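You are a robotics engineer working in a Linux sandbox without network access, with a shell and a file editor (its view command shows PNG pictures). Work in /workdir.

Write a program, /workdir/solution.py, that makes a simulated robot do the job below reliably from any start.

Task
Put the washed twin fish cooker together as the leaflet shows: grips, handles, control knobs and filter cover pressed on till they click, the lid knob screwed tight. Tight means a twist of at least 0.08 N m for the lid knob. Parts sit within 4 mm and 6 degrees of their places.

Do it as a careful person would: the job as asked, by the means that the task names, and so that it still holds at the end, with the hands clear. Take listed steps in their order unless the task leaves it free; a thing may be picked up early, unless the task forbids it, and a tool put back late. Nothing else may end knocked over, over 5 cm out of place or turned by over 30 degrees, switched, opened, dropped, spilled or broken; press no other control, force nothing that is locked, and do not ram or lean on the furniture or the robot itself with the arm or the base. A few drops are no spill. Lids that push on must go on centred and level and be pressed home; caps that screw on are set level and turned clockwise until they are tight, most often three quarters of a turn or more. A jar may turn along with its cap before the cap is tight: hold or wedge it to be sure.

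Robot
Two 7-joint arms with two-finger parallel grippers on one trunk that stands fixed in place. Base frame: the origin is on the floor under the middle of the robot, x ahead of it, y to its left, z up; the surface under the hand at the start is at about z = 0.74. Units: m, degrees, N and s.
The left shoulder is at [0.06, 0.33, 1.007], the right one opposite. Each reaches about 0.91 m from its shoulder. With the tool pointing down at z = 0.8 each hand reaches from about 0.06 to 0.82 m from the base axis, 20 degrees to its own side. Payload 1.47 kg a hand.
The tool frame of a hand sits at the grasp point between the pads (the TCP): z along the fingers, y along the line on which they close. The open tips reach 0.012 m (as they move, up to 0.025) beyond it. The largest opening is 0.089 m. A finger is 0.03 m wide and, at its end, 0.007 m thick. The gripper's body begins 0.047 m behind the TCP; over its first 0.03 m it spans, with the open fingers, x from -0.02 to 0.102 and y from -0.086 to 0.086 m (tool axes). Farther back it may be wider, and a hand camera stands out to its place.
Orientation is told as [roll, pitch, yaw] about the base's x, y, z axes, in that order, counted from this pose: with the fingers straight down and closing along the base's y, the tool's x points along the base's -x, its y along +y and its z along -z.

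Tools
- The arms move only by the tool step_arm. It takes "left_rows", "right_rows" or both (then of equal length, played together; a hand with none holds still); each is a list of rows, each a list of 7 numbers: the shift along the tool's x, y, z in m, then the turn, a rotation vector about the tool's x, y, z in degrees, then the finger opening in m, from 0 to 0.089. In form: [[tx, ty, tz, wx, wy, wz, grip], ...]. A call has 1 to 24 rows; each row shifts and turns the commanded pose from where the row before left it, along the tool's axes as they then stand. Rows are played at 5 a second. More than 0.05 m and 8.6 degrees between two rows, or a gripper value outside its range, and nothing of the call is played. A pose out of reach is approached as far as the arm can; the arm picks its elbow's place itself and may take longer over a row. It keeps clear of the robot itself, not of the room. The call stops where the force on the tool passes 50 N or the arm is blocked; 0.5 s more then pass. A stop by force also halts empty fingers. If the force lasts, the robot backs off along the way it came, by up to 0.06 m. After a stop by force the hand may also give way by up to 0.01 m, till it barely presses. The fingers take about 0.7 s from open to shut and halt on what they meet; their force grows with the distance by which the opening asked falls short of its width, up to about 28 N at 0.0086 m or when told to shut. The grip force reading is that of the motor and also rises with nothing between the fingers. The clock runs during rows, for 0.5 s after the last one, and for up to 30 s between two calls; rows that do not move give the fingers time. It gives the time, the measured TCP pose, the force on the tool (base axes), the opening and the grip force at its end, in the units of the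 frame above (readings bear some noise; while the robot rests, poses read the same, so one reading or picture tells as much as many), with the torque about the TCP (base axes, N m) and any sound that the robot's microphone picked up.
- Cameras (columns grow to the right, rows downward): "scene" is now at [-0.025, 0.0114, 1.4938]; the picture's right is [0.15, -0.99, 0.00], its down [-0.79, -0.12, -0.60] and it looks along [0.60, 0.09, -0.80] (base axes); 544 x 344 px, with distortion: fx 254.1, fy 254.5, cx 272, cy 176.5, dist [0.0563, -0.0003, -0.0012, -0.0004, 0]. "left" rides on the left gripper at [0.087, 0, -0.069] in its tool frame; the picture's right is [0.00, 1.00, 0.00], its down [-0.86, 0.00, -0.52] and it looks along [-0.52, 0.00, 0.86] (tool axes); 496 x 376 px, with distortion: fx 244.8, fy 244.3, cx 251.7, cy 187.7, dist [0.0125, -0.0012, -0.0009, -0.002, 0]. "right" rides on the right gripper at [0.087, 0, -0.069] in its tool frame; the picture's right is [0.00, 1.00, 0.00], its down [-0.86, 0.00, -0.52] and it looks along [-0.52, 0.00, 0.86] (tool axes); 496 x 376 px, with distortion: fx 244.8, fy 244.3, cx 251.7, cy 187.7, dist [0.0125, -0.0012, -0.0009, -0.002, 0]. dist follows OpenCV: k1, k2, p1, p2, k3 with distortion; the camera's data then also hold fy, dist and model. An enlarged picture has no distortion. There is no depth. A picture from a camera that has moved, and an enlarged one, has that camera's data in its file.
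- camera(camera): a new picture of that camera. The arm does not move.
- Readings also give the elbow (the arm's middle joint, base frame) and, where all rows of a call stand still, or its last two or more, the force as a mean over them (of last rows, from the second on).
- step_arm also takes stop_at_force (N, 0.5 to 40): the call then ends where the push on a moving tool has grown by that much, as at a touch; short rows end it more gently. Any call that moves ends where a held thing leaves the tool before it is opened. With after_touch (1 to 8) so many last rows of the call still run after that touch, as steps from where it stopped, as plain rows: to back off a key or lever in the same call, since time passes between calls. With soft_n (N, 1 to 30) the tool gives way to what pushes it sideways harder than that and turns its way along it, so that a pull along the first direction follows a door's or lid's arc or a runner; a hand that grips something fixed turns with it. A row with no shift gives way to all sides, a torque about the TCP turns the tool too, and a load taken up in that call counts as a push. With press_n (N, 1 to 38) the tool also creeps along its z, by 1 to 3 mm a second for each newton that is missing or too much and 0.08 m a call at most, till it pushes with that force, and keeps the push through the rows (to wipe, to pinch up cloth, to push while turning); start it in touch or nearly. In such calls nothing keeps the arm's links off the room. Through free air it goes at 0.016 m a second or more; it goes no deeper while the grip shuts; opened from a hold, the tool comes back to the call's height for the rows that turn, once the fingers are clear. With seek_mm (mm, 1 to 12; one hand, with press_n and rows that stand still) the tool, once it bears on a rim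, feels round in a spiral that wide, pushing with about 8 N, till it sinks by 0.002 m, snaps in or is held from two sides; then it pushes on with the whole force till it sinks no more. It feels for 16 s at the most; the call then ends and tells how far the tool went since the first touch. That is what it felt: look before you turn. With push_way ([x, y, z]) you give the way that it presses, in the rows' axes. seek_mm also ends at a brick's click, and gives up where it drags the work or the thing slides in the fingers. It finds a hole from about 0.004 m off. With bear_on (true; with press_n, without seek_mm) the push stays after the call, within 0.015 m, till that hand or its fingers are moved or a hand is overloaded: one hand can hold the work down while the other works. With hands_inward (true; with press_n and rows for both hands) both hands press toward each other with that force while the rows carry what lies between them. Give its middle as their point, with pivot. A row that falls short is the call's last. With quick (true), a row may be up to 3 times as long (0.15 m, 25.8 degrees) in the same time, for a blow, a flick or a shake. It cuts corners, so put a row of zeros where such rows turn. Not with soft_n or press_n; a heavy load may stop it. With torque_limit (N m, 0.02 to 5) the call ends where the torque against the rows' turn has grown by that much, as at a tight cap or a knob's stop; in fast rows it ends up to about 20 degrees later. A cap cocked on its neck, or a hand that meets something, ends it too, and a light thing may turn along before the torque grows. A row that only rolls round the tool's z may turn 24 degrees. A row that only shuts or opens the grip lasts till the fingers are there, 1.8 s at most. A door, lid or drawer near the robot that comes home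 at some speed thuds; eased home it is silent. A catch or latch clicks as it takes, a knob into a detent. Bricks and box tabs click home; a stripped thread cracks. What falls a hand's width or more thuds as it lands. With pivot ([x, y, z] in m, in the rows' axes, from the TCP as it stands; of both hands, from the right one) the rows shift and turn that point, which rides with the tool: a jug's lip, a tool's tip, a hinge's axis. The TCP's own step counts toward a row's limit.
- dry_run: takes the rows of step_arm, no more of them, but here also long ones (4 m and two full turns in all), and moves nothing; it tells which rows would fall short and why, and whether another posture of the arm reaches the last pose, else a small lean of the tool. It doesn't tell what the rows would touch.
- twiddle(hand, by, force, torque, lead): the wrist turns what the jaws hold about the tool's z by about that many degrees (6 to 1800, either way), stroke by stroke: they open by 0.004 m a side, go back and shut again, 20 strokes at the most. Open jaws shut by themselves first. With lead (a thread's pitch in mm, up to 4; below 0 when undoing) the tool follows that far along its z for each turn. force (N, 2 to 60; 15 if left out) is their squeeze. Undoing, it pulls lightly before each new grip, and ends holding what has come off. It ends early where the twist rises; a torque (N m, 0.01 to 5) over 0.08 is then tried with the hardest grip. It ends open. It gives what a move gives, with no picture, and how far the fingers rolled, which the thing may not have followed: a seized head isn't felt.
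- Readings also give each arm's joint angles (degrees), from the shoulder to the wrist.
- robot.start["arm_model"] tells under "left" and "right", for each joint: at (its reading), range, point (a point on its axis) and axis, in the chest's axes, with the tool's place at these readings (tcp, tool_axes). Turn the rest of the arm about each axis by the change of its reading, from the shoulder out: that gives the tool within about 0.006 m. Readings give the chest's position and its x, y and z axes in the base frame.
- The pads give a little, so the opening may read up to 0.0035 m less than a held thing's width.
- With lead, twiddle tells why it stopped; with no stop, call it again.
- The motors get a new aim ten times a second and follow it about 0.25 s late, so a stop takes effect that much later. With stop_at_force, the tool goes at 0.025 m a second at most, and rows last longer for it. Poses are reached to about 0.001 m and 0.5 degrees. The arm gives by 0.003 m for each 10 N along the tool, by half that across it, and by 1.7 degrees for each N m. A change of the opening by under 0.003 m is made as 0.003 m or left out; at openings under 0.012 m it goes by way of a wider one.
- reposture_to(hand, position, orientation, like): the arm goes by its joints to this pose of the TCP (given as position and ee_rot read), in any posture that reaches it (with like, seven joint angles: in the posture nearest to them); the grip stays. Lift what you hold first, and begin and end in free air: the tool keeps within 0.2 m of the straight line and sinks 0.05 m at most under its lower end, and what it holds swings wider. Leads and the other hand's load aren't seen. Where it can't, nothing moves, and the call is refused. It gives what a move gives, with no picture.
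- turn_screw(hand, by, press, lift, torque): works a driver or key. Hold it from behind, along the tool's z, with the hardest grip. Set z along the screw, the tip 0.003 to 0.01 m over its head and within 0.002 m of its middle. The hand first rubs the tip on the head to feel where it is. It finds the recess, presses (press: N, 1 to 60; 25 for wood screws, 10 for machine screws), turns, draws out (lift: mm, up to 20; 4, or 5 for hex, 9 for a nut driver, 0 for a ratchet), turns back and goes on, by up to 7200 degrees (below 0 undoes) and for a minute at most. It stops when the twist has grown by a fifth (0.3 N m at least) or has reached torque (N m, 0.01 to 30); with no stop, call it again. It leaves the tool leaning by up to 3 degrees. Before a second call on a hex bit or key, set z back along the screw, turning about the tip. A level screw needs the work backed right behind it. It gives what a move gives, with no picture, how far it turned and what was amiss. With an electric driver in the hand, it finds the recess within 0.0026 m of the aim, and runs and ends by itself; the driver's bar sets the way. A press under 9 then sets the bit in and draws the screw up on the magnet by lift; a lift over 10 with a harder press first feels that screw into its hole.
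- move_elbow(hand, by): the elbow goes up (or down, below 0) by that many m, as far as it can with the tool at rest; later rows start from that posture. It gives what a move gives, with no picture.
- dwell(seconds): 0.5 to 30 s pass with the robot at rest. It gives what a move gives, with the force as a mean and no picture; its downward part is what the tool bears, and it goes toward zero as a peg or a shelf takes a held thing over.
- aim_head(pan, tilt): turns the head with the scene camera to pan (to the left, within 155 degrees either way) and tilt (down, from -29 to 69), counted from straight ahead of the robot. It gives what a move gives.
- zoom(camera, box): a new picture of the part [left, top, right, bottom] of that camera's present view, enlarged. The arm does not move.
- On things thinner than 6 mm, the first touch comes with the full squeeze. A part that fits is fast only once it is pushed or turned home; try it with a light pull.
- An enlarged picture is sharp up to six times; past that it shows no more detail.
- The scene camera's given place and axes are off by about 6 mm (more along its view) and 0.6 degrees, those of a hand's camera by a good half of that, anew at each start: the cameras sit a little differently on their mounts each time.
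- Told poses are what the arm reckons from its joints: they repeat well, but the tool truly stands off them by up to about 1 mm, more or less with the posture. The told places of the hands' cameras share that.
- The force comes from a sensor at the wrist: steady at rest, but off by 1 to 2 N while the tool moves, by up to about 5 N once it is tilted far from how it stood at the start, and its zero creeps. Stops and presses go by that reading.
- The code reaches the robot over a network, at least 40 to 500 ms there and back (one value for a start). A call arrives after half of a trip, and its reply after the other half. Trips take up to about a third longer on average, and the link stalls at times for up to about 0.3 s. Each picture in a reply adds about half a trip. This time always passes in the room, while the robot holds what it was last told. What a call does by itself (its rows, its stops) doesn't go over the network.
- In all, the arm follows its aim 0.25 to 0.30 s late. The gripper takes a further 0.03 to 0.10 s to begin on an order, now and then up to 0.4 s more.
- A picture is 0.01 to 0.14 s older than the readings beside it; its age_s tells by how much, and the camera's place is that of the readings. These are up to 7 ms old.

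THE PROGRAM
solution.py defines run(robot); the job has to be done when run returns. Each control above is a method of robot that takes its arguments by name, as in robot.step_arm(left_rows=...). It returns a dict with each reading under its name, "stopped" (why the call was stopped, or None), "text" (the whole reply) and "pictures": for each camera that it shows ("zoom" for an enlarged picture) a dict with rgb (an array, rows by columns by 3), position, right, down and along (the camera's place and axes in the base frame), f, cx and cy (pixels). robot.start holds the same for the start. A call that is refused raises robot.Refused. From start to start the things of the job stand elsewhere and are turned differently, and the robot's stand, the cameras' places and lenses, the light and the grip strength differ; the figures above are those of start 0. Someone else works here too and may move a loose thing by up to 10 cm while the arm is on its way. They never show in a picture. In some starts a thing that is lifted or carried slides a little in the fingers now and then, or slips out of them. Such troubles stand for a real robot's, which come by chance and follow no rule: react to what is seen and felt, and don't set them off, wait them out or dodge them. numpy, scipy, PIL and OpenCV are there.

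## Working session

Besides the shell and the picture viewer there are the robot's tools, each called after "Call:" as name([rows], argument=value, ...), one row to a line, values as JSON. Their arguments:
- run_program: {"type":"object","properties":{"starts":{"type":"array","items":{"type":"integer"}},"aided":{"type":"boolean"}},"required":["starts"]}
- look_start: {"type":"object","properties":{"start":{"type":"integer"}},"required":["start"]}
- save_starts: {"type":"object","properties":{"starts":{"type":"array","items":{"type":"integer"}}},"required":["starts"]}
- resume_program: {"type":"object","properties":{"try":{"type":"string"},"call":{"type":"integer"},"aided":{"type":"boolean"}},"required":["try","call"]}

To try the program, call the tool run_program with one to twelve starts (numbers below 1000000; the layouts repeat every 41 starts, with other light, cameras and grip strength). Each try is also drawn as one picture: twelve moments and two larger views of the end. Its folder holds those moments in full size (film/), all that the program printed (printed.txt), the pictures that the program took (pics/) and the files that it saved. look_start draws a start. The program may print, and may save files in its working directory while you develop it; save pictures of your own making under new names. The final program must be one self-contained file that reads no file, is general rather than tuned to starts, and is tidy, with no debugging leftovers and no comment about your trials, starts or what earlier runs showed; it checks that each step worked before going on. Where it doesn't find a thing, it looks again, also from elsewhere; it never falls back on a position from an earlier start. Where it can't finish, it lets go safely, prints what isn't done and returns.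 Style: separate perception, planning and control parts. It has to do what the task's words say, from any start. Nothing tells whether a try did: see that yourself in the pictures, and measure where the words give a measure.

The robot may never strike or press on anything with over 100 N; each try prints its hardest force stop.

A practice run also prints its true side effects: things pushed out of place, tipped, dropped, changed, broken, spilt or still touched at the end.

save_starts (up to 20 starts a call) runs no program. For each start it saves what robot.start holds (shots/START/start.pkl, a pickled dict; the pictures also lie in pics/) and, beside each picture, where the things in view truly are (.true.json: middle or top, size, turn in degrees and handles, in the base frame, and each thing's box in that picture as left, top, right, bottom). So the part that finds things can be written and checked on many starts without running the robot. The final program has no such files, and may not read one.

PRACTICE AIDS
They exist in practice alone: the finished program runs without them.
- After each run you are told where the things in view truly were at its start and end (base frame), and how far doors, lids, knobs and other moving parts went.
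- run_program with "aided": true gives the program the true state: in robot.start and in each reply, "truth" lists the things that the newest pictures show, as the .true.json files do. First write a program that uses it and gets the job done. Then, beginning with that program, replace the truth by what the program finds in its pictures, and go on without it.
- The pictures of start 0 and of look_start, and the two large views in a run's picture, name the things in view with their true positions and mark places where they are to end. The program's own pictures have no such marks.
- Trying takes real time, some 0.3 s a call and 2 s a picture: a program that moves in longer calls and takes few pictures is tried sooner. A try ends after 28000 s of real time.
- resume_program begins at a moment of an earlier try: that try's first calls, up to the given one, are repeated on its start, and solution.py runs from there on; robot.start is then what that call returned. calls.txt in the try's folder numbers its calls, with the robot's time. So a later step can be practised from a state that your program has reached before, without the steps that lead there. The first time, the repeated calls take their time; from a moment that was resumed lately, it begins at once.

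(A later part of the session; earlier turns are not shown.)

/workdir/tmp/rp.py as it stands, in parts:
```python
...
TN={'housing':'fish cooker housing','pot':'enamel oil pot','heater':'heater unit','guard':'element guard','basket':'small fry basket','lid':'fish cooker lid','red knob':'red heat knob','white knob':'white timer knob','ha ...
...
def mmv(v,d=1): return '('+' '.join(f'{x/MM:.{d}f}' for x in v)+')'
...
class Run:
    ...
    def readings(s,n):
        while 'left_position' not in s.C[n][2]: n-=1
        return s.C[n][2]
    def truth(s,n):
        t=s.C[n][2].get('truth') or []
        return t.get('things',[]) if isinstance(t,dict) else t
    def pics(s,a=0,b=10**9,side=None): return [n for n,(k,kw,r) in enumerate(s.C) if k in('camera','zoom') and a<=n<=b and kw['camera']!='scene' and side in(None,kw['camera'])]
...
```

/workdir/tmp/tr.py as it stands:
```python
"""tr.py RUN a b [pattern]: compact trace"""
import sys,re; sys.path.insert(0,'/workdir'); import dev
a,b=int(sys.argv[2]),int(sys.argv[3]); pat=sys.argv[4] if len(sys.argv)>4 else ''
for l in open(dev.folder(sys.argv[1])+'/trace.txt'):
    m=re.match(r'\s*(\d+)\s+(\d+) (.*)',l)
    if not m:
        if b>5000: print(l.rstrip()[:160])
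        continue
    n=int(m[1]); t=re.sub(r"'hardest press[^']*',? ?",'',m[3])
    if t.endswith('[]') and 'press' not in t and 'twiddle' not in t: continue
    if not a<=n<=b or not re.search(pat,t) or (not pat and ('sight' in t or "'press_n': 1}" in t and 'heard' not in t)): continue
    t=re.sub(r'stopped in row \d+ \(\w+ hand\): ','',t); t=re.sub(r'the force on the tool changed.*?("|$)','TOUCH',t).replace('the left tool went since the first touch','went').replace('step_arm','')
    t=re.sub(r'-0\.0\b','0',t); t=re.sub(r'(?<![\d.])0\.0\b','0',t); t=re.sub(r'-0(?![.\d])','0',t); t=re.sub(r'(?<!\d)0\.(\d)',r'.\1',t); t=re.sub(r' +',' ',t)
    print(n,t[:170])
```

```bash
cd /workdir/tmp && python tr.py 030_start44 571 675 'plan|lid|load|land|>|grip|SETB' | cut -c1-210 | head -60; sed -n '/^STEPS/,/^]/p' ../src/c_parts.py
```

```text
571  gauge lid .66 (.1 3.9 0)[0 0 .2]ERR(0 0 -1)y0t0/0 due (.9 -.2 0)[0 0 .5]
571 STEP 15 lid knob real 1305s
571  plan right pass hold (0 -4 -13)y-90t10 tilt 10 open 40/18 to (480 0 1077)y-180t92 1.2s
579  measure lid knob .72 (699 -446 768)y4t180 (-.2 1.4 -.1)[0 0 1.0] 
579  sight lid knob .70 (699 -446 768)y1t179 .7s
582  gripped 17.2 27.9 [.8, -.2, -.4]
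586  load .71 (0 0 0)[0 0 0] 
597  gripped 33.6 27.5 [-1.2, -.7, .5]
607  load .78 (0 0 0)[0 0 0] 
609  > (475.4 24.8 789.8) F [-.2, -.4, 0] w 33.6 ["TOUCH]
612  plan left FINAL hold (0 0 38)y-120t180 tilt 0 open 56/34 to (629 235 872)y91t0 .3s
618  measure lid knob .83 (475 25 748)y121t0 (-.1 .9 .1)[0 0 .6] 
618  sight lid knob .83 (476 25 750)y0t0 .8s
621  gripped 33.6 27.6 [-.5, -.2, -.1]
624  load .71 (0 0 0)[0 0 0] 
624  gauge lid .74 (.3 .1 0)[0 0 -.1]ERR(0 0 -1)y0t0/0 due (1.0 -.5 0)[0 0 .4]
627  load .68 (0 0 0)[0 0 0] 
627  gauge lid .75 (-.3 -.2 0)[0 0 0]ERR(0 0 -1)y0t0/0 due (.8 -.2 0)[0 0 .5]
628  > (628.9 235.7 913.9) F [-.1, -.2, .1] w 33.6 ["TOUCH]
628  landed True (.2 0 3.9)[-.1 .3 -.1]
629  > {'press_n': 4} (628.8 235.7 913.9) F [-.3, .2, 4.2] w 33.6 []
630  > {'press_n': 1} (628.9 235.7 913.9) F [-.2, -.2, .5] w 33.6 []
631  > twiddle {'by': 720} (628.0 236.3 912.1) F [-.3, -.4, 0] w 49.1 ['fingers rolled: 720.0', 'strokes: 6']
632  > twiddle {'by': 720} (627.0 237.1 913.4) F [-.2, -.4, 0] w 50.0 ['fingers rolled: 710.0', 'strokes: 7', 'stopped: the twist at the wrist rose to the torque asked for']
632 SETBACK the lid knob doesn't get tight on its seat
635  gauge lid .55 (-.7 -1.4 0)[0 0 -.8]ERR(2 1 -1)y0t0/0 due (3.4 .4 0)[0 0 .5]
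638  measure lid knob .89 (626 236 874)y96t2 (-.6 -.2 -1.0)[-1.0 .7 .4] 
638  sight lid knob .39 (756 155 776)y0t179 .5s
638  plan left FINAL hold (0 0 38)y-120t180 tilt 2 open 56/34 to (628 238 872)y91t0 .3s
642  measure lid knob .69 (627 236 873)y97t0 (1.0 .3 -1.3)[2.0 -.2 .2] 
642  sight lid knob .20 (703 289 749)y0t2 .7s
645  gripped 33.6 28.7 [-.4, -.4, -.1]
646  load .60 (0 0 0)[0 0 0] 
646  gauge lid .68 (.5 -.6 0)[0 0 -.4]ERR(2 0 -1)y0t0/0 due (2.8 -.1 0)[0 0 .1]
651  load .59 (.2 .1 .8)[-.1 4.6 0] 
651  gauge lid .23 (-1.5 1.7 0)[0 0 -.9]ERR(-2 2 -17)y0t0/6 due (4.5 1.3 0)[0 0 -.8]
653  load .64 (1.4 .1 -.1)[-.2 5.2 0] 
653  gauge lid .22 (0 0 0)[0 0 0]ERR(-1 2 -17)y1t0/6 due (4.5 1.3 0)[0 0 -.8]
656  load .58 (1.5 0 -.2)[-.1 5.6 0] 
656  gauge lid .23 (1.9 3.6 0)[0 0 .5]ERR(1 5 -17)y1t0/6 due (8.1 -.7 0)[0 0 -.3]
660  > (635.4 236.4 926.7) F [0, -1.6, -3.8] w 33.6 ["TOUCH]
661  landed False (-2.2 -.9 20.4)[-.3 -.1 -.4]
662  load .56 (1.9 0 -.4)[-.1 6.3 0] 
662  gauge lid .18 (0 0 0)[0 0 0]ERR(-2 4 -17)y0t0/6 due (8.1 -.7 0)[0 0 -.3]
666  load .63 (1.9 0 -.9)[-.2 7.1 .1] 
666  gauge lid .21 (0 0 0)[0 0 0]ERR(-1 3 -18)y0t0/6 due (8.1 -.7 0)[0 0 -.3]
667  > (636.8 236.7 930.4) F [-.4, -3.2, -2.8] w 33.6 ["TOUCH]
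668  load .47 (0 0 0)[0 0 0] 
668  gauge lid .20 (0 0 0)[0 0 0]ERR(-1 3 -16)y-1t0/7 due (8.1 -.7 0)[0 0 -.3]
669  > (637.4 235.5 929.9) F [.1, -.4, -3.4] w 33.6 ["TOUCH]
670  > (636.3 236.8 916.0) F [-.4, -.5, -1.5] w 33.6 ["TOUCH]
670  landed True (-2.2 -.2 6.3)[-4.2 4.5 1.0]
671  > {'press_n': 4} (635.6 237.4 914.7) F [.3, -.4, .4] w 33.6 []
672  > {'press_n': 1} (636.3 237.2 916.6) F [.1, -.2, -1.9] w 33.6 []
673  > twiddle {'by': 720} (636.5 237.3 916.7) F [.2, -.6, -.3] w 49.6 ['fingers rolled: 1.0', 'strokes: 2', 'stopped: the twist at the wrist rose to the torque asked for']
673 SETBACK the lid knob doesn't get tight on its seat
STEPS = [
    Step(CUP, HOUSING, (141.5, 70, 64), 16),
    Step(GRIP, HOUSING, (-140, -20, 90), 13, CLICKS),
    Step(GRIP, HOUSING, (140, -20, 90), 13, CLICKS),
    Step(POT, HOUSING, (0, 0, 28), 30),
    Step(HEATER, HOUSING, (0, 44, 32), 20),
    Step(RED_KNOB, HEATER, (-38, 88, 128), 10, CLICKS),
    Step(WHITE_KNOB, HEATER, (38, 88, 128), 10, CLICKS),
    Step(GUARD, HOUSING, (0, -5, 46), 5),
    Step(BASKET, HOUSING, (-53, -10, 49), 5),
    Step(BASKET, HOUSING, (53, -10, 49), 5),
    Step(HANDLE, BASKET, (0, -133, 83), 11, CLICKS, 0),
    Step(HANDLE, BASKET, (0, -133, 83), 11, CLICKS, 1),
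    Step(LID, POT, (0, 0, 93), 7),
    Step(GREASE_FILTER, LID, (0, 22, 10.6), 18.3, drop=17),
    Step(CHARCOAL_FILTER, LID, (0, 22, 19.6), 9.3, drop=8),
    Step(LID_KNOB, LID, (0, -42, 11), 11, SCREWS),
    Step(COVER, LID, (0, 22, 22), 7, CLICKS),
]
```

```bash
cd /workdir/runs && for d in 029_start4[2-9] 030_start*; do grep -q twiddle $d/trace.txt && { echo $d; grep -B6 "twiddle" $d/trace.txt | grep "landed\|twiddle" | head -4 | sed -e "s/.*> twiddle {'by': 720}//" -e "s/'stopped: the twist at the wrist //" | cut -c1-130; grep "gauge lid knob" $d/trace.txt | head -1 | cut -c1-120; }; done
```

```text
029_start42
 835  1460   landed True (-0.6 0.1 3.5)[-0.2 -0.1 0.3]
 (590.0 277.8 911.5) F [0.4, 0.1, -0.2] w 49.2 ['fingers rolled: 720.0', 'strokes: 5']
 (589.2 278.8 910.3) F [0.3, 0.2, -0.2] w 49.2 ['fingers rolled: 720.0', 'strokes: 5']
 (588.6 279.0 909.4) F [0.6, 0.1, -0.3] w 49.9 ['fingers rolled: 1.0', 'strokes: 2', rose to the torque asked for']
 848  1585   gauge lid knob 0.90 (0.1 0.1 0.0)[-0.0 0.0 0.0] seat (-0.1 -0.1 0.0)[0.0 -0.0 0.0]
029_start43
 968  1839   landed True (-0.3 -0.2 3.8)[-0.2 0.1 0.1]
 (642.8 311.2 913.4) F [0.0, 0.0, 0.2] w 49.1 ['fingers rolled: 720.0', 'strokes: 5']
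 (642.0 312.6 911.3) F [0.0, 0.2, 0.3] w 50.4 ['fingers rolled: 720.0', 'strokes: 5']
 (641.9 311.9 911.4) F [0.1, 0.6, 0.5] w 50.4 ['fingers rolled: 1.0', 'strokes: 2', rose to the torque asked for']
 981  1960   gauge lid knob 0.87 (0.0 0.2 -0.0)[0.0 -0.0 0.0] seat (0.1 -0.2 -0.0)[-0.0 0.0 0.0]
029_start45
 763  1204   landed True (0.1 0.0 3.6)[0.2 0.3 0.0]
 (489.2 178.5 911.2) F [-0.6, 0.5, 0.5] w 48.6 ['fingers rolled: 720.0', 'strokes: 5']
 (487.6 178.4 909.1) F [-0.4, 0.5, 0.3] w 49.3 ['fingers rolled: 720.0', 'strokes: 5']
 (487.5 178.8 909.2) F [-0.4, 0.5, 0.2] w 49.3 ['fingers rolled: 1.0', 'strokes: 2', rose to the torque asked for']
 776  1330   gauge lid knob 0.90 (0.1 -0.1 0.0)[0.0 0.0 -0.0] seat (0.1 -0.1 0.0)[0.0 0.0 -0.0]
029_start48
 778  1268   landed True (-0.3 0.6 3.3)[0.0 -0.1 -0.3]
 (470.0 266.3 912.3) F [0.1, 0.7, 0.4] w 49.0 ['fingers rolled: 720.0', 'strokes: 6']
 (469.1 266.2 910.0) F [0.1, 0.5, 0.5] w 50.2 ['fingers rolled: 673.0', 'strokes: 7', rose to the torque asked for']
 787  1384   gauge lid knob 0.85 (-0.3 0.1 -0.0)[0.0 0.0 -0.0]ERR(1 0 0)y-0t0/0 seat (-0.1 -0.3 -0.0)[-0.0 -0.0 -0.0]
029_start49
 725  1170   landed True (-0.1 -0.1 3.8)[0.1 0.0 -0.2]
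 (494.9 199.5 911.6) F [-1.0, -0.2, 0.4] w 49.3 ['hardest press of base, trunk or arm so far: 68 N', 'fingers rolled: 720.0', 'str
 (493.9 200.3 909.7) F [-1.0, -0.1, 0.2] w 49.3 ['hardest press of base, trunk or arm so far: 68 N', 'fingers rolled: 672.0', 'str
 736  1291   gauge lid knob 0.83 (-0.4 0.1 -0.0)[0.0 0.0 -0.0] seat (-0.1 -0.4 -0.0)[-0.0 0.0 -0.0]
030_start44
 628  1204   landed True (0.2 0.0 3.9)[-0.1 0.3 -0.1]
 (628.0 236.3 912.1) F [-0.3, -0.4, 0.0] w 49.1 ['fingers rolled: 720.0', 'strokes: 6']
 (627.0 237.1 913.4) F [-0.2, -0.4, 0.0] w 50.0 ['fingers rolled: 710.0', 'strokes: 7', rose to the torque asked for']
 670  1376   landed True (-2.2 -0.2 6.3)[-4.2 4.5 1.0]
030_start47
 600  1120   landed True (2.1 -0.3 3.6)[-0.1 -0.2 -0.0]
 (617.5 294.1 911.5) F [0.1, 0.3, 0.2] w 50.1 ['fingers rolled: 720.0', 'strokes: 5']
 (618.4 293.1 910.8) F [0.4, 0.2, 0.3] w 49.2 ['fingers rolled: 677.0', 'strokes: 6', rose to the torque asked for']
 610  1230   gauge lid knob 0.92 (-0.2 -0.1 0.0)[0.0 0.0 -0.0] due (0.5 2.9 0.0)[-0.0 0.0 -0.0]
030_start53
 564  1226   landed True (-0.1 0.2 3.7)[0.2 -0.1 -0.1]
 (537.3 152.0 912.4) F [-0.4, 0.3, -0.1] w 49.3 ['fingers rolled: 720.0', 'strokes: 6']
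 (537.0 152.0 910.4) F [-0.4, 0.2, 0.1] w 50.0 ['fingers rolled: 692.0', 'strokes: 7', rose to the torque asked for']
 573  1346   gauge lid knob 0.88 (0.0 0.1 0.0)[0.0 0.0 0.0] due (-0.2 0.2 0.0)[0.0 -0.0 -0.7]
030_start54
 588  1063   landed True (0.1 0.3 3.6)[-0.1 -0.1 0.1]
 (475.7 210.0 911.9) F [0.0, -0.8, 0.6] w 49.2 ['fingers rolled: 720.0', 'strokes: 6']
 (476.3 211.1 910.5) F [0.1, -0.7, 0.6] w 49.2 ['fingers rolled: 673.0', 'strokes: 7', rose to the torque asked for']
 597  1184   gauge lid knob 0.89 (-0.2 -0.0 0.0)[-0.0 0.0 0.0] due (0.1 -0.2 0.0)[0.0 0.0 -1.8]
030_start55
 610  1184   landed True (-0.1 0.5 3.8)[-0.1 -0.2 -0.3]
 (525.9 261.1 911.5) F [-0.2, 0.3, -0.6] w 49.9 ['fingers rolled: 720.0', 'strokes: 6']
 (525.9 261.9 911.8) F [0.0, 0.6, -1.2] w 49.2 ['fingers rolled: 672.0', 'strokes: 7', rose to the torque asked for']
 619  1307   gauge lid knob 0.88 (-0.2 0.2 0.0)[0.0 0.0 0.0] due (-0.2 -0.1 0.0)[-0.0 -0.0 -0.6]
030_start57
 800  1616   landed True (-0.4 -0.3 3.8)[0.4 -0.1 0.3]
 (571.2 246.6 913.0) F [1.1, -0.3, -0.7] w 50.0 ['fingers rolled: 720.0', 'strokes: 6']
 (571.6 245.9 912.4) F [1.2, -0.3, -0.9] w 50.0 ['fingers rolled: 682.0', 'strokes: 7', rose to the torque asked for']
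 810  1740   gauge lid knob 0.84 (-0.1 0.1 0.0)[-0.0 0.0 -0.0] due (2.8 -1.5 0.0)[0.0 0.0 -0.9]
030_start58
 583  1049   landed True (0.7 -0.9 3.8)[0.1 -0.0 0.0]
 (539.4 179.6 913.1) F [-0.5, -1.1, 0.0] w 49.3 ['fingers rolled: 720.0', 'strokes: 6']
 (539.2 179.4 912.1) F [-0.9, -1.1, -0.1] w 49.3 ['fingers rolled: 683.0', 'strokes: 7', rose to the torque asked for']
 592  1171   gauge lid knob 0.88 (-0.2 0.0 0.0)[0.0 0.0 0.0] due (1.0 -0.1 0.0)[-0.0 0.0 -0.2]
030_start59
 693  1368   landed True (0.1 -0.8 3.5)[0.0 -0.0 -0.3]
 (558.7 329.1 911.0) F [-0.5, 0.2, -0.6] w 48.7 ['fingers rolled: 720.0', 'strokes: 5']
 (558.2 327.9 909.6) F [-0.4, 0.2, -0.5] w 49.3 ['fingers rolled: 674.0', 'strokes: 6', rose to the torque asked for']
 703  1478   gauge lid knob 0.89 (-0.2 -0.0 0.0)[-0.0 0.0 -0.0] due (0.2 -0.9 0.0)[-0.0 -0.0 -1.1]
```

```bash
cd /workdir/tmp && for s in 52 53 54 55 56 57 58 59 60 44; do echo "== $s"; grep "SETBACK" ../runs/030_start$s/trace.txt | grep -v "no hand can\|can't be found" | cut -c1-140 | head -7; done
```

```text
== 52
 192   355 SETBACK the left hand was stopped in row 11 (left hand): the held thing left the tool; the commanded pose is now the measured one
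== 53
 635  1481 SETBACK the left hand was stopped in row 17 (left hand): the held thing left the tool; the commanded pose is now the measured one
== 54
== 55
 244   495 SETBACK the right hand was stopped in row 9 (right hand): the held thing left the tool; the commanded pose is now the measured on
 551  1064 SETBACK the right hand has no safe route
 631  1332 SETBACK the right hand was stopped in row 9 (right hand): the held thing left the tool; the commanded pose is now the measured on
== 56
  56   127 SETBACK the left hand was stopped in row 5 (left hand): the held thing left the tool; the commanded pose is now the measured one
 359   659 SETBACK the left hand was stopped in row 8 (left hand): the held thing left the tool; the commanded pose is now the measured one
 437   803 SETBACK the left hand was stopped in row 17 (left hand): the held thing left the tool; the commanded pose is now the measured one
== 57
 500  1045 SETBACK the handle doesn't go in
 564  1153 SETBACK the handle doesn't go in
 680  1372 SETBACK the fingers missed the grease filter
== 58
 145   292 SETBACK the left hand was stopped in row 6 (left hand): the held thing left the tool; the commanded pose is now the measured one
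== 59
 159   305 SETBACK the side grip has slipped
 393   772 SETBACK the left hand was stopped in row 10 (left hand): the held thing left the tool; the commanded pose is now the measured one
 416   814 SETBACK the right hand was stopped in row 9 (right hand): the held thing left the tool; the commanded pose is now the measured on
 462   906 SETBACK the left hand was stopped in row 7 (left hand): the held thing left the tool; the commanded pose is now the measured one
 729  1532 SETBACK the right hand was stopped in row 16 (right hand): the held thing left the tool; the commanded pose is now the measured o
== 60
 171   373 SETBACK the left hand was stopped in row 7 (left hand): the held thing left the tool; the commanded pose is now the measured one
 487   997 SETBACK the left hand was stopped in row 18 (left hand): the held thing left the tool; the commanded pose is now the measured one
== 44
 305   614 SETBACK the left hand was stopped in row 8 (left hand): the held thing left the tool; the commanded pose is now the measured one
 632  1322 SETBACK the lid knob doesn't get tight on its seat
 673  1392 SETBACK the lid knob doesn't get tight on its seat
 693  1428 SETBACK the lid knob met something on its way down
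 696  1435 SETBACK the lid knob met something on its way down
 712  1458 SETBACK the lid isn't where it was
 796  1561 SETBACK the lid knob doesn't go in
```

```bash
cd /workdir/tmp && cat > dr.py <<'EOF'
"""python dr.py RUN.. : drops"""
from rp import *
for r in sys.argv[1:]:
    R=Run(r); step=''; g=None
    for l in open(R.dir+'/trace.txt'):
        if 'STEP' in l: step=l.split(None,4)[4].split(' real')[0]
        if 'gripped' in l: g=int(l.split()[0])
        if 'SETBACK' in l and ('left the tool' in l or 'slipped' in l):
            n=int(l.split()[0]); side='right' if 'right hand' in l else 'left'
            a,b=R.readings(g),R.readings(n); name=TN.get(step,step)
            end=None
            for k in R.pics(n,n+25):
                c=[t for t in R.truth(k) if t['name']==name]
                if c: end=min(c,key=lambda t:np.linalg.norm(np.array(t['centre'][:2])-b[side+'_position'][:2])); break
            print(r[-7:],n,step,side,'from',mmv(np.array(a[side+'_position']),0),'at',mmv(np.array(b[side+'_position']),0),f"dt {b['clock']-a['clock']:.1f}",'->',end and (mmv(np.array(end['centre']),0),end['yaw'],end['tilt']))
EOF
python dr.py 029_start4{1,2,3,4,5,6,7,8,9} 029_start50 030_start{52,53,55,56,58,59,60,44}
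```

```text
start43 830 charcoal filter left from (470 621 1157) at (502 -50 790) dt 93.1 -> ('(500 -51 752)', 0.0, 0)
start44 88 side grip left from (267 406 778) at (334 306 828) dt 4.4 -> ('(336 295 752)', -99.0, 0)
start44 419 guard left from (300 200 797) at (300 201 892) dt 2.0 -> ('(299 200 770)', -91.0, 0)
start44 717 charcoal filter left from (501 -49 779) at (501 -48 946) dt 3.6 -> ('(438 -55 752)', 60.0, 180)
start44 771 lid knob right from (698 -438 783) at (697 -438 1053) dt 3.3 -> None
start44 824 lid knob right from (696 -426 782) at (696 -427 1014) dt 3.0 -> ('(720 -410 754)', 25.0, 180)
start48 676 charcoal filter left from (475 -76 779) at (505 -13 946) dt 4.0 -> ('(509 26 752)', -11.0, 180)
start49 181 heater left from (571 500 870) at (570 501 980) dt 1.9 -> ('(481 499 817)', -90.0, 0)
start50 524 basket left from (310 -210 844) at (317 -104 877) dt 241.3 -> ('(302 -55 795)', 0.0, 0)Traceback (most recent call last):
  File "/workdir/tmp/dr.py", line 6, in <module>
    if 'STEP' in l: step=l.split(None,4)[4].split(' real')[0]
                         ~~~~~~~~~~~~~~~^^^
IndexError: list index out of range
```

```bash
cd /workdir && cat src/c_parts.py
```

```text
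TABLE_TOP, MAT_TOP = 0.740, 0.748
ROUND = 1e-6


def housing_shape():
    s = Shape(3)
    outer, inner = centred(240.0, 200.0, 12.0), centred(230, 190, 7)
    s.prism(outer, 16, 125, 2.0, SHINY, foot=False)
    s.walls(outer, inner, 16, 125)
    s.prism(centred(244.5, 204.5, 14.0), 6.2, 17.1, 4.0, shade=1)
    s.solid(-120, 120, -100, 100, 0, 14)
    s.block(-59.2, 59.2, 99, 155.1, 8, 94.5, 1, shade=1)
    s.tint(DARK, (-20, 0, 20), (120, 140), 94)
    for side in (-1, 1):
        s.post(side * 40.0, 132.2, 8.1, 94.5, 110, foot=False)
        s.paint(circle(1.8, side * 40.0, 132.2, 6), 115.4, 0)
        s.block(*sorted((side * 119, side * 150.7)), -59.1, 19.5, 82.1, 89.8, 0.7, crease=True)
        for y in (-45.7, 4.8):
            s.post(side * 140.8, y, 7.1, 89.8, 103.2, 0.5, foot=False, crease=True)
    holder, hollow = rectangle(119.2, 161.9, 44.1, 95.9, 4), rectangle(123.3, 159.5, 46.8, 93.6, 1.5)
    s.prism(holder, 61.4, 80.4, 1.2, shade=1)
    s.prism(hollow[::-1], 64, 80.4, 0.5, foot=False, crease=True)
    s.walls(holder, hollow, 61.4, 80.4)
    s.solid(120, 162, 44, 96, 62, 64)
    return s


def pot_shape():
    s = Shape(4)
    flange, wall, inner = centred(245.4, 205.5), centred(225, 183.5, 7), centred(217, 177, 5)
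    s.prism(flange, 98, 100)
    s.prism(inner[::-1], 0, 100, 0.5, foot=False, crease=True)
    s.walls(flange, inner, 98, 100)
    s.walls(wall, inner, 0, 98)
    s.solid(-109, 109, -89, 89, 0, 3)
    s.tint(DARK, (-60, 0, 60), (-40, 40), 3)
    return s


def heater_shape():
    s = Shape(3)
    s.block(-64.6, 64.6, 64.6, 112, 82.4, 128.2, 1.5, shade=1)
    s.solid(-64.6, 64.6, 64.6, 112, 63, 82.4)
    s.tint(DARK, (-58, -12, 12, 58), (72, 104), 128)
    for side in (-1, 1):
        s.post(side * 38, 88.2, 6, 128.2, 138, 0.8, foot=False, crease=True)
        for angle in range(-30, 211, 30):
            s.paint(rectangle(17, 22.2, -1.2, 1.2) @ turn(UP, angle)[:2, :2].T + (side * 38, 88.2), 128.2, -1)
        bends = [(21, 72, 108.5), (21, 32.4, 108.5), (21, 32.4, 10.2), (21, 2.7, 10.2), (82, 2.7, 10.2),
                 (82, -109, 10.2), (28, -109, 10.2), (28, -37, 10.2), (0, -37, 10.2)]
        s.tube(np.array(bends) * (side, 1, 1), 7.4, 10, 1)
        s.solid(side * 82 - 2, side * 82 + 2, -60, -50, 0, 8)
    return s


def pointer_shape():
    s = Shape(0.7)
    s.paint(rectangle(-1, 1, -13, -3), 17, 1)
    return s


def knob_shape(colour):
    s = Shape(2)
    s.post(0, 0, 30, 0, 10.8, 0.5)
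    s.post(0, 0, 29, 10.8, 17, 2, foot=False, crease=True)
    s.spacing = 1
    s.paint(rectangle(-1, 1, -13, -3), 17, 1)
    s.tint(colour, (-7, 7), (-5, 0, 5), 14)
    return s


def guard_shape():
    s = Shape(3)
    s.prism(centred(199.6, 139.4), 0, 3.0, 0.5)
    s.prism(centred(190.0, 129.8)[::-1], 0, 3.0, foot=False)
    s.solid(-100, 100, -70, 70, 0, 1)
    s.block(-2.0, 2.0, -30.0, 30.0, 3, 60.0, 1, foot=False)
    s.spacing = 26
    for slat in range(-8, 9):
        s.paint(centred(6.3, 129.8, 0, slat * 11.05), 2.0, 0)
    return s


def basket_shape():
    s = Shape(3)
    rim, inner = centred(90.3, 130.1, 4), centred(86.3, 126.1, 1)
    s.prism(rim, 56, 59, 0.5)
    s.prism(inner[::-1], 56, 59, 0.5)
    s.walls(rim, inner, 0, 59)
    s.solid(-44, 44, -64, 64, 0, 2)
    s.block(-11.4, 11.4, -101.6, -63.6, 80, 83.4, 0.3)
    s.block(-11.4, 11.4, -66.6, -63.6, 59, 80, 0.3, foot=False)
    s.block(-3.9, 3.9, -94.7, -80.7, 83.4, 93.8, 1, foot=False, crease=True)
    return s


def lid_shape():
    s = Shape(3)
    half = [(35.7, -102.7), (35.7, -69.7), (70.3, -69.7), (70.3, -102.7), (122.7, -102.7), (122.7, 102.7),
            (33.5, 102.7), (33.5, 65.7)]
    s.prism(np.vstack([half, np.array(half)[::-1] * (-1, 1)]), 6.7, 10.5, 0.5)
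    s.solid(-122.7, 122.7, -69.7, 65.7, 6.7, 10.5)
    s.solid(-35.7, 35.7, -102.7, -69.7, 6.7, 10.5)
    s.solid(-100, 100, -60, 60, 0, 6.7)
    for side in (-1, 1):
        s.solid(*sorted((side * 70.3, side * 122.7)), -102.7, -69.7, 6.7, 10.5)
        s.solid(*sorted((side * 33.5, side * 122.7)), 65.7, 102.7, 6.7, 10.5)
        frame = [(33, 25), (12.3, 25), (12.3, 22), (30, 22), (30, -22), (12.3, -22), (12.3, -25), (33, -25)]
        s.prism(np.array(frame) * side + (0, 22), 10.5, 28.9, 0.3, shade=1)
        s.solid(*sorted((side * 30, side * 33)), -3, 47, 10.5, 28.9)
        for y in (-3, 44):
            s.solid(*sorted((side * 12.3, side * 33)), y, y + 3, 10.5, 28.9)
    for slot in range(6):
        s.paint(centred(3.9, 31.8, 0, (slot - 2.5) * 8.4, 22), 10.5, 1)
    s.post(0, -41.8, 5.8, 10.5, 21.7, 0.8, foot=False, crease=True)
    s.tint(GREY, (-90, -55, 55, 90), (-50, 0, 50), 10)
    return s


def cup_shape():
    s = Shape(2)
    outer, inner = centred(32.7, 42.5, 4), centred(27, 36.7, 1.5)
    s.prism(outer, 0, 40, 1.2)
    s.prism(inner[::-1], 0, 40, 1, foot=False)
    s.solid(-16, 16, -21, 21, 0, 39)
    s.tint(ORANGE, (-10, 0, 10), (-15, 0, 15), 32)
    return s


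def grip_shape():
    s = Shape(2)
    s.block(-11.5, 11.5, -41.7, 41.7, 0, 14, 0.3, shade=1)
    s.block(-11.5, 11.5, -41.7, 41.7, 14, 23.4, 3, shade=1, foot=False)
    s.tint(DARK, (-5, 5), (-34, -17, 0, 17, 34), 18)
    return s


def handle_shape():
    s = Shape(2)
    s.block(-11.7, 11.7, 30.6, 60.2, 0, 17.7, 1.2, shade=1)
    s.block(-10.8, 10.8, -59, 30.6, 1.2, 16.4, 3)
    s.tint(DARK, (-5, 5), (38, 45, 52), 14)
    s.tint(RED, (-4, 4), (-50, -33, -15, 2, 20), 13)
    return s


def filter_shape(colour):
    s = Shape(2)
    s.block(-28.4, 28.4, -20.3, 20.3, 0, 8.8, 0.8, shade=1 if colour == DARK else 0)
    s.tint(colour, (-22, -8, 8, 22), (-14, 0, 14), 8)
    return s


def cover_shape():
    s = Shape(2)
    s.block(-36.8, 36.8, -28.8, 28.8, 0, 12, 1, shade=1)
    for slot in range(7):
        s.paint(centred(4.3, 38.3, 0, (slot - 3) * 8.7), 12, -1)
    s.tint(DARK, (-28, -10, 10, 28), (-24, 24), 11)
    return s


def lid_knob_shape():
    s = Shape(1.5)
    s.post(0, 0, 33.4, 15.2, 28.2, 2, shade=1)
    s.post(0, 0, 17.5, 0, 15.2, 0.5, shade=1)
    s.prism(circle(2.8, count=12)[::-1], 0, 5, shade=-1, crease=True)
    s.tint(DARK, (-9, 0, 9), (-9, 0, 9), 21.5)
    return s


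def fingers_shape():
    """The wide open fingers in the tool's frame."""
    s = Shape(1.5)
    for side in (-1, 1):
        s.block(-14.7, 14.7, *sorted((side * 44.5, side * 52.2)), -23, 11.4, shade=1, foot=False)
        s.solid(-16, 16, *sorted((side * 47, side * 58)), -30, -4)
    return s


def slab_shape(width, depth, thickness, colour):
    s = Shape(8)
    s.prism(centred(width, depth), 0, thickness, foot=False)
    s.solid(-width / 2, width / 2, -depth / 2, depth / 2, 0, thickness)
    xs, ys = np.linspace(12 - width / 2, width / 2 - 12, 12), np.linspace(12 - depth / 2, depth / 2 - 12, 12)
    s.tint(colour, xs, ys[[0, -1]], thickness)
    s.tint(colour, xs[[0, -1]], ys, thickness)
    return s


def block_shape(*boxes):
    s = Shape(8)
    for box in boxes:
        s.solid(*box)
    return s


@dataclass(frozen=True)
class Pinch:
    """Two opposite faces for the pads, in mm. At yaw 0 they face along the thing's y.

    A slanted pinch holds a heavy thing by its flange, with the outer fingertip as a prop under it.
    """
    centre: tuple
    yaw: float
    width: float
    length: float
    height: float
    slant: float = 0.0


def round_pinches(z, diameter, height):
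    return [Pinch((0, 0, z), yaw, diameter, 4, height) for yaw in range(0, 180, 30)]


def box_pinches(z, width, depth, height):
    return [Pinch((0, 0, z), 0, depth, min(width, 30), height), Pinch((0, 0, z), 90, width, min(depth, 30), height)]


@dataclass(eq=False)
class Kind:
    """A sort of thing. The period is the turn after which it is the same again.

    The rests are the turns about its x axis in which it may lie, the yaws a range that it is known to face in.
    """
    name: str
    shape: Shape
    period: float
    pinches: list = ()
    count: int = 1
    rests: tuple = (0,)
    floors: tuple = (MAT_TOP, TABLE_TOP)
    yaws: tuple = ()
    pointer: bool = False
    fixed: bool = False

    def at_rest(self, place):
        """The pose turned into the nearest attitude in which the thing can lie on a level surface."""
        up, angles = place[2, :3], np.radians(self.rests)[:, None]
        ups = np.vstack([np.cos(angles) * UP + np.sin(angles) * unit(up * (1, 1, 0)), np.eye(3), -np.eye(3)])
        return stood(place, ups[(ups @ up).argmax()])


TABLE = Kind("table", slab_shape(800, 1500, 30, WOOD), 180, floors=(TABLE_TOP - 30 * MM,), yaws=(-8, 8), fixed=True)
WIDE_MAT = Kind("wide mat", slab_shape(370, 450, 8, LIGHT), 180, count=2, floors=(TABLE_TOP,), yaws=(-15, 15), fixed=True)
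NARROW_MAT = Kind("narrow mat", slab_shape(109, 439, 8, BLUE), 180, floors=(TABLE_TOP,), yaws=(-15, 15), fixed=True)
LEAFLET = Kind("leaflet", slab_shape(420, 297, 2, LIGHT), 360, rests=(60,), floors=(TABLE_TOP,), yaws=(-130, -50), fixed=True)
WALL = Kind("wall", block_shape((-1500, 1500, -1000, -750, -710, 1500), (400, 650, -1000, 1500, -710, 1500)), 360)
UNSEEN = Kind("unseen things", block_shape((-400, 400, -750, 750, 30, 210), (220, 400, -750, 750, 210, 300)), 360)
FINGERS = Kind("fingers", fingers_shape(), 360)
POINTER = Kind("pointer", pointer_shape(), 360)
STAND = Kind("heater stand", block_shape((-68, 68, 61, 115, 0, 64)), 360)
HOUSING = Kind("housing", housing_shape(), 360, floors=(TABLE_TOP,))
POT = Kind("pot", pot_shape(), 180, [Pinch((0, side * 87.3, 81.4), 0, 14, 30, 14, -25 * side) for side in (-1, 1)])
HEATER = Kind("heater", heater_shape(), 360, [Pinch((0, 88, 113), 0, 48, 30, 30)])
LID = Kind("lid", lid_shape(), 360, [Pinch((0, 22, 20), 90, 66, 30, 18)])
GUARD = Kind("guard", guard_shape(), 180, [Pinch((0, 0, 47), 90, 4, 30, 24)])
BASKET = Kind("basket", basket_shape(), 360, [Pinch((0, -61, 73), 90, 24, 30, 20)], 2)
HANDLE = Kind("handle", handle_shape(), 360,
              [Pinch((0, 45, 9), 90, 24, 30, 18), Pinch((0, 8, 9), 90, 22, 30, 16), Pinch((0, -30, 9), 90, 22, 30, 16)], 2)
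GRIP = Kind("side grip", grip_shape(), 180, box_pinches(12, 24, 84, 24), 2)
COVER = Kind("filter cover", cover_shape(), 180, box_pinches(6, 74, 58, 12))
CUP = Kind("drip cup", cup_shape(), 180, box_pinches(31, 33, 43, 18))
GREASE_FILTER = Kind("grease filter", filter_shape(LIGHT), 180, box_pinches(4.5, 57, 41, 9))
CHARCOAL_FILTER = Kind("charcoal filter", filter_shape(DARK), 180, box_pinches(4.5, 57, 41, 9))
RED_KNOB = Kind("red knob", knob_shape(RED), 360, round_pinches(8.5, 30, 17), pointer=True)
WHITE_KNOB = Kind("white knob", knob_shape(LIGHT), 360, round_pinches(8.5, 30, 17), pointer=True)
LID_KNOB = Kind("lid knob", lid_knob_shape(), ROUND, round_pinches(21.5, 34, 13) + round_pinches(7.5, 18, 15),
                rests=(0, 180, 62))
PARTS = [HOUSING, POT, HEATER, LID, GUARD, BASKET, HANDLE, COVER, GRIP, CUP, CHARCOAL_FILTER, GREASE_FILTER,
         RED_KNOB, WHITE_KNOB, LID_KNOB]

BULKY, FLOATING = (POT, HEATER, GUARD, BASKET, LID), (POT, GUARD, BASKET, LID)
RESTS, CLICKS, SCREWS = "rests", "clicks", "screws"


@dataclass(frozen=True)
class Step:
    """One part and its seat in the frame of its base, in mm.

    At entry over the seat it meets pins or a rim. Where the fingers can't follow, it is let go at drop over the seat.
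    """
    part: Kind
    base: Kind
    seat: tuple
    entry: float
    joint: str = RESTS
    which: int = 0
    drop: float = 0.0

    @property
    def hover(self):
        return (self.entry - self.drop + 10) * MM


STEPS = [
    Step(CUP, HOUSING, (141.5, 70, 64), 16),
    Step(GRIP, HOUSING, (-140, -20, 90), 13, CLICKS),
    Step(GRIP, HOUSING, (140, -20, 90), 13, CLICKS),
    Step(POT, HOUSING, (0, 0, 28), 30),
    Step(HEATER, HOUSING, (0, 44, 32), 20),
    Step(RED_KNOB, HEATER, (-38, 88, 128), 10, CLICKS),
    Step(WHITE_KNOB, HEATER, (38, 88, 128), 10, CLICKS),
    Step(GUARD, HOUSING, (0, -5, 46), 5),
    Step(BASKET, HOUSING, (-53, -10, 49), 5),
    Step(BASKET, HOUSING, (53, -10, 49), 5),
    Step(HANDLE, BASKET, (0, -133, 83), 11, CLICKS, 0),
    Step(HANDLE, BASKET, (0, -133, 83), 11, CLICKS, 1),
    Step(LID, POT, (0, 0, 93), 7),
    Step(GREASE_FILTER, LID, (0, 22, 10.6), 18.3, drop=17),
    Step(CHARCOAL_FILTER, LID, (0, 22, 19.6), 9.3, drop=8),
    Step(LID_KNOB, LID, (0, -42, 11), 11, SCREWS),
    Step(COVER, LID, (0, 22, 22), 7, CLICKS),
]

DOWN = pose(rotation=np.diag([-1.0, 1.0, -1.0]))
WIDEST = 0.089


def tip_reach(opening):
    """How far the fingertips stand beyond the TCP."""
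    return np.interp(opening / MM, (0, 15, 30, 45, 60, 75, 89), (24.4, 25.3, 25.2, 23.7, 21.5, 17.4, 12.6)) * MM


def gripper_boxes(opening):
    """The gripper in the tool's frame. The first two boxes are the pads."""
    tip, half = tip_reach(opening) / MM, opening / 2 / MM
    pairs = [(15, half, half + 7.5, tip - 40, tip), (9, half + 7, half + 12, tip - 40, tip - 8),
             (14, half, half + 22, tip - 62, tip - 33), (9, 40, 58 + 0.63 * half, -92, -42)]
    boxes = [(-x, x, *sorted((side * y0, side * y1)), z0, z1) for x, y0, y1, z0, z1 in pairs for side in (-1, 1)]
    boxes += [(-24, 24, -52, 52, -150, -47), (-53, -24, -20, 20, -122, -82), (24, 72, -8, 8, -125, -75),
              (68, 104, -15, 15, -98, -55), (-48, 48, -48, 48, -260, -150)]
    return np.reshape(boxes, (-1, 3, 2)).transpose(0, 2, 1) * MM


class Thing:
    """One thing in the room. It moves along with its base, which is another thing, a hand or None.

    Its seat is where it belongs in the frame of its base, once it has been mounted.
    """

    def __init__(self, kind, place):
        self.kind, self.base, self.offset = kind, None, place
        self.seat, self.failed = None, []

    @property
    def pose(self):
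        return self.offset if self.base is None else self.base.pose @ self.offset

    @pose.setter
    def pose(self, place):
        self.offset = place if self.base is None else inverse(self.base.pose) @ place

    @property
    def boxes(self):
        return self.kind.shape.boxes

    @property
    def hull(self):
        """One box round all of its boxes."""
        return np.array([[self.boxes[:, 0].min(0), self.boxes[:, 1].max(0)]])

    @property
    def corners(self):
        return apply(self.pose, corners(self.boxes).reshape(-1, 3))

    @property
    def middle(self):
        points = self.corners
        return (points.min(0) + points.max(0)) / 2

    @property
    def stack(self):
        """The things that bear this one, from the lowest on, and itself."""
        return (self.base.stack if isinstance(self.base, Thing) else []) + [self]

    @property
    def due(self):
        """Where a mounted thing is when it and all that bears it are in their seats."""
        return self.base.due @ self.seat if self.base else self.pose

    def attach(self, base):
        place, self.base = self.pose, base
        self.pose = place

    @contextlib.contextmanager
    def supposed_at(self, place):
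        base, offset = self.base, self.offset
        self.base, self.offset = None, place
        try:
            yield
        finally:
            self.base, self.offset = base, offset

    def borne_by(self, things, firmly=False):
        """The first of the things that is this one or bears it, if any. A floating part isn't borne firmly."""
        if self in things:
            return self
        if isinstance(self.base, Thing) and not (firmly and self.kind in FLOATING):
            return self.base.borne_by(things, firmly)
        return None

    def failures(self, grasp):
        """A cost for being like the grasps that have failed on it."""
        return sum(3 * (gap(grasp.hold, hold)[1] < 25) for hold in self.failed)


def merged(thing, riders):
    """One kind for a thing together with what is mounted on it."""
    shape = Shape(0)
    for rider in riders:
        part, place = rider.kind.shape, inverse(thing.pose) @ rider.pose
        ways = (part.rows[:, 3:12].reshape(-1, 3) @ place[:3, :3].T).reshape(-1, 9)
        shape.rows = np.vstack([shape.rows, np.c_[apply(place, part.rows[:, :3]), ways, part.rows[:, 12:]]])
        shape.boxes = np.vstack([shape.boxes, np.sort(apply(place, part.boxes), 1)])
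    return Kind(thing.kind.name, shape, 360, floors=thing.kind.floors)
```

```bash
cd /workdir/tmp && sed -i "s/if 'STEP' in l: step/if ' STEP ' in l and ' real' in l: step/" dr.py && python dr.py 030_start{52,53,55,56,58,59,60,44}; sed -n 1,94p ../src/e_search.py; sed -n 1,94p ../src/d_vision.py
```

```text
start52 192 red knob left from (269 908 778) at (269 908 964) dt 2.8 -> ('(490 2400 15)', -129.0, 84)
start53 635 filter cover left from (450 -101 768) at (599 148 934) dt 7.5 -> None
start55 244 guard right from (529 -356 806) at (528 -357 960) dt 2.6 -> ('(531 -357 778)', -132.0, 0)
start55 631 filter cover right from (761 -277 770) at (633 -151 790) dt 3.9 -> None
start56 56 drip cup left from (262 722 794) at (262 722 872) dt 1.7 -> ('(262 721 768)', -74.0, 0)
start56 359 handle left from (717 33 778) at (715 34 921) dt 2.2 -> ('(717 31 757)', 12.0, 0)
start56 437 grease filter left from (524 -0 777) at (568 276 944) dt 6.6 -> ('(568 266 892)', 77.0, 29)
start58 145 heater left from (613 468 871) at (613 469 979) dt 1.8 -> ('(537 463 817)', -81.0, 0)
start59 159 side grip left from (284 436 776) at (329 403 792) dt 4.5 -> ('(326 401 772)', -150.0, 8)
start59 393 basket left from (281 -321 836) at (279 -316 1028) dt 2.8 -> ('(321 -404 795)', 29.0, 0)
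start59 416 basket right from (346 -438 840) at (377 -300 860) dt 4.1 -> ('(337 -291 795)', 59.0, 0)
start59 462 handle left from (662 31 776) at (662 31 903) dt 2.4 -> ('(664 11 757)', -2.0, 0)
start59 729 filter cover right from (691 -278 770) at (474 -76 789) dt 5.0 -> ('(496 -89 754)', 0.0, 0)
start60 171 heater left from (575 551 870) at (575 551 991) dt 2.2 -> ('(511 550 817)', -82.0, 0)
start60 487 grease filter left from (525 0 777) at (528 256 943) dt 7.2 -> ('(525 236 895)', -83.0, 0)
start44 305 guard left from (302 201 798) at (301 201 950) dt 2.4 -> ('(300 199 770)', -90.0, 0)


class Chart:
    """Views laid onto level planes over a patch of the room and averaged, for matching outlines seen from above."""

    def __init__(self, views, low, high, cell):
        self.views, self.low, self.cell = views, np.array(low, float), cell
        self.shape = tuple(fft.next_fast_len(int(n)) for n in (np.array(high) - low) / cell)
        self.features = [self._features(view) for view in views]
        self.spectra = {}

    def _features(self, view):
        """For each pixel the doubled heading of its edge and its colour classes, times its weight, and the weight."""
        cell = self.cell * view.f / (view.eye[2] - MAT_TOP)
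        image = cv2.GaussianBlur(view.smooth, (0, 0), max(0.3 * cell - 0.5, 0.1))
        slopes = np.stack([cv2.Sobel(image, -1, *order) for order in ((1, 0), (0, 1))], -1) / 8
        energy = (slopes ** 2).sum(-1)
        level = unit(view.gradient(np.indices(view.size).T[:, :, None], slopes)[..., :2]) @ (1, 1j)
        edges = (level ** 2 * energy).mean(2) / (energy.mean(2) + max(0.7, 4 * np.median(energy)))
        weight = np.zeros(view.size[::-1], np.float32)
        weight[3:-3, 3:-3] = 1
        for boxes, place in view.blockers:
            for pixels, depths in zip(*view.project(apply(place, corners(boxes)))):
                if depths.min() > 0.01:
                    cv2.fillConvexPoly(weight, cv2.convexHull(pixels.astype(np.int32)), 0)
        rays = unit(np.dstack([np.indices(view.size).T - view.centre, np.full_like(weight, view.f)]))
        weight = cv2.erode(weight, np.ones((7, 7))) * np.maximum(-rays @ view.pose[2, :3], 0) ** 3
        layers = np.dstack([2.5 * edges.real, 2.5 * edges.imag, colour_classes(view.rgb, view.white), np.ones_like(weight)])
        return cv2.GaussianBlur((layers * weight[..., None]).astype(np.float32), (0, 0), 0.8 * cell)

    def level(self, z):
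        """The mean features on the plane at that height: edges first, then the colour classes."""
        total = 0
        for view, features in zip(self.views, self.features):
            to_room = np.array([[0, self.cell, self.low[0]], [self.cell, 0, self.low[1]], [0, 0, z]])
            to_room[:, 2] -= view.eye
            warp = view.pinhole @ view.pose[:3, :3].T @ to_room
            total = total + cv2.warpPerspective(features, warp, self.shape[::-1], flags=cv2.INTER_LINEAR | cv2.WARP_INVERSE_MAP)
        mean = total[..., :-1] / (total[..., -1:] + 0.1)
        return [mean[..., 0] + 1j * mean[..., 1], *mean[..., 2:].transpose(2, 0, 1)]

    def matches(self, kind, rest, floor):
        """The poses of a kind of thing that lies in a given way at a given height, the likeliest first."""
        points, weights, layers = template(kind.shape, rest)
        heights = MAT_TOP + np.round((points[:, 2] + floor - MAT_TOP) / (8 * MM)) * 8 * MM
        radius = np.linalg.norm(points[:, :2], axis=1).max()
        span = kind.yaws or (0, kind.period if abs(rest[2, 2]) > 0.99 else 360)
        yaws = np.arange(*span, min(np.degrees(1.7 * self.cell / radius), 12))
        best, best_yaw = np.full(self.shape, -np.inf), np.zeros(self.shape)
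        for yaw in yaws:
            spin = np.exp(1j * np.radians(yaw))
            cells = points[:, :2] @ (1, 1j) * spin / self.cell
            cells = np.round([cells.real, cells.imag]).astype(int) % np.array(self.shape)[:, None]
            spectrum = 0
            for z, layer in set(zip(heights, layers)):
                chosen = (heights == z) & (layers == layer)
                stamp = np.zeros(self.shape, np.complex64)
                np.add.at(stamp, tuple(cells[:, chosen]), weights[chosen] * (1 if layer else spin ** 2))
                if (z, layer) not in self.spectra:
                    self.spectra[z, layer] = fft.fft2(self.level(z)[layer])
                spectrum = spectrum + self.spectra[z, layer] * fft.fft2(stamp).conj()
            score = fft.ifft2(spectrum).real
            best_yaw[score > best], best = yaw, np.maximum(best, score)
        peaks = np.argwhere(best == cv2.dilate(best, np.ones((7, 7))))
        peaks = peaks[np.argsort(-best[tuple(peaks.T)])[:60]]
        return [flat(*(self.low + peak * self.cell), floor, best_yaw[tuple(peak)]) @ rest for peak in peaks]


def resting(kind, angle):
    """The pose of a thing that lies turned about its x axis, with its lowest point at height 0."""
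    rotation = turn((1, 0, 0), angle)
    return pose(-UP * (corners(kind.shape.boxes) @ rotation[2]).min(), rotation)


def template(shape, rest):
    """The edge points and spots that show from above, their weights and their layers in a chart."""
    points, weights = [], []
    for eye in itertools.product((-0.08, 0.08), (-0.08, 0.08), (0.6,)):
        rows, local = showing_edges(shape, apply(inverse(rest), eye))[:2]
        points.append(apply(rest, local))
        weights.append(-((rows[:, 3:6] @ rest[:2, :3].T @ (1, 1j)) ** 2))
    points, weights = np.vstack(points), np.concatenate(weights)
    bands = np.round(points[:, 2] / 0.015).astype(int)
    keep = np.bincount(bands - bands.min(), np.abs(weights))[bands - bands.min()] > 0.015 * np.abs(weights).sum()
    points, weights = points[keep], weights[keep] / np.abs(weights[keep]).sum()
    spots = np.full(len(shape.spots), 0.5 / max(len(shape.spots), 1))
    return (np.vstack([points, apply(rest, shape.spots)]), np.r_[weights, spots],
            np.r_[np.zeros(len(points), int), 1 + shape.colours])


def best_views(thing, views, count):
    """The views that show the thing largest, one for each place of a camera."""
    def size(view):
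        return view.shows(thing.corners).mean() * view.f / np.linalg.norm(thing.middle - view.eye)


# ======================================================================================
# Perception: finding the things in pictures and measuring their poses
# ======================================================================================


def camera_pose(picture):
    axes = Rotation.from_matrix(np.array([picture["right"], picture["down"], picture["along"]]).T)
    return pose(picture["position"], axes.as_matrix())


class Camera:
    """A camera whose pose on its carrier starts as told and is then calibrated."""

    def __init__(self, picture, carrier):
        self.pose = inverse(carrier) @ camera_pose(picture)
        self.f = picture["f"]
        self.size = np.array(picture["rgb"].shape[1::-1])
        self.centre = np.array([picture["cx"], picture["cy"]])

    def box_around(self, points, carrier):
        """The part of the picture to enlarge for these points; None if that would gain little."""
        local = apply(inverse(carrier @ self.pose), points)
        pixels = self.centre + self.f * local[:, :2] / np.maximum(local[:, 2:], 1e-3)
        low, high = pixels.min(0), pixels.max(0)
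        share = max(((high - low + 40) / self.size).max(), 0.25)
        if share > 0.8:
            return None
        corner = np.clip((low + high - share * self.size) / 2, 0, (1 - share) * self.size)
        return np.r_[corner, corner + share * self.size].round().astype(int).tolist()


class View:
    """A picture as a pinhole camera, with the (boxes, pose) of what was in its way."""

    def __init__(self, picture, camera, carrier, blockers=()):
        self.camera, self.carrier, self.blockers = camera, carrier, list(blockers)
        rgb = np.ascontiguousarray(picture["rgb"])
        self.f = picture["f"]
        self.centre = np.array([picture["cx"], picture["cy"]]) - 0.5
        self.size = np.array(rgb.shape[1::-1])
        self.pinhole = np.array([[self.f, 0, self.centre[0]], [0, self.f, self.centre[1]], [0, 0, 1]])
        self.whole = "dist" in picture
        if self.whole:
            lens = self.pinhole.copy()
            lens[1, 1] = picture.get("fy", self.f)
            maps = cv2.initUndistortRectifyMap(lens, np.array(picture["dist"], float), None, self.pinhole,
                                               rgb.shape[1::-1], cv2.CV_32FC1)
            rgb = cv2.remap(rgb, *maps, cv2.INTER_CUBIC, borderMode=cv2.BORDER_REPLICATE)
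        self.rgb = rgb
        self.smooth = cv2.GaussianBlur(np.sqrt(rgb.astype(np.float32) + 8) * 16, (0, 0), 0.8)
        self.white = np.percentile(rgb.mean(2), 85)
        self.place()

    def place(self, error=np.zeros(6)):
        self.pose = nudged(self.carrier @ self.camera.pose, error)
        self.eye = self.pose[:3, 3]

    def in_carrier(self):
        """The same view in its carrier's frame, with nothing in its way."""
        view = copy.copy(self)
        view.carrier, view.blockers = np.eye(4), []
        view.place()
        return view

    def project(self, points):
        """Pixels and depths of points."""
        local = (np.asarray(points) - self.eye) @ self.pose[:3, :3]
        depth = np.maximum(local[..., 2:], 1e-3)
        return self.centre + self.f * local[..., :2] / depth, depth[..., 0]

    def inside(self, pixels, margin=3):
        return ((pixels >= margin) & (pixels <= self.size - 1 - margin)).all(-1)

    def shows(self, points, others=()):
        """Which points are in the picture and behind nothing."""
        pixels, depths = self.project(points)
        result = self.inside(pixels) & (depths > 0.02)
        for boxes, place in self.blockers + [(thing.boxes, thing.pose) for thing in others]:
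            back = inverse(place)
            result[result] = ~hidden(apply(back, points[result]), apply(back, self.eye), boxes)
        return result

    def sample(self, image, pixels):
        pixels = pixels.astype(np.float32)
        return cv2.remap(image, pixels[..., 0], pixels[..., 1], cv2.INTER_LINEAR, borderMode=cv2.BORDER_REPLICATE)

    def gradient(self, pixels, normals):
        """How a shift in the room moves a point at unit depth along a direction of the picture."""
        slant = -((pixels - self.centre) * normals).sum(-1, keepdims=True)
        return np.concatenate([self.f * normals, slant], -1) @ self.pose[:3, :3].T
```

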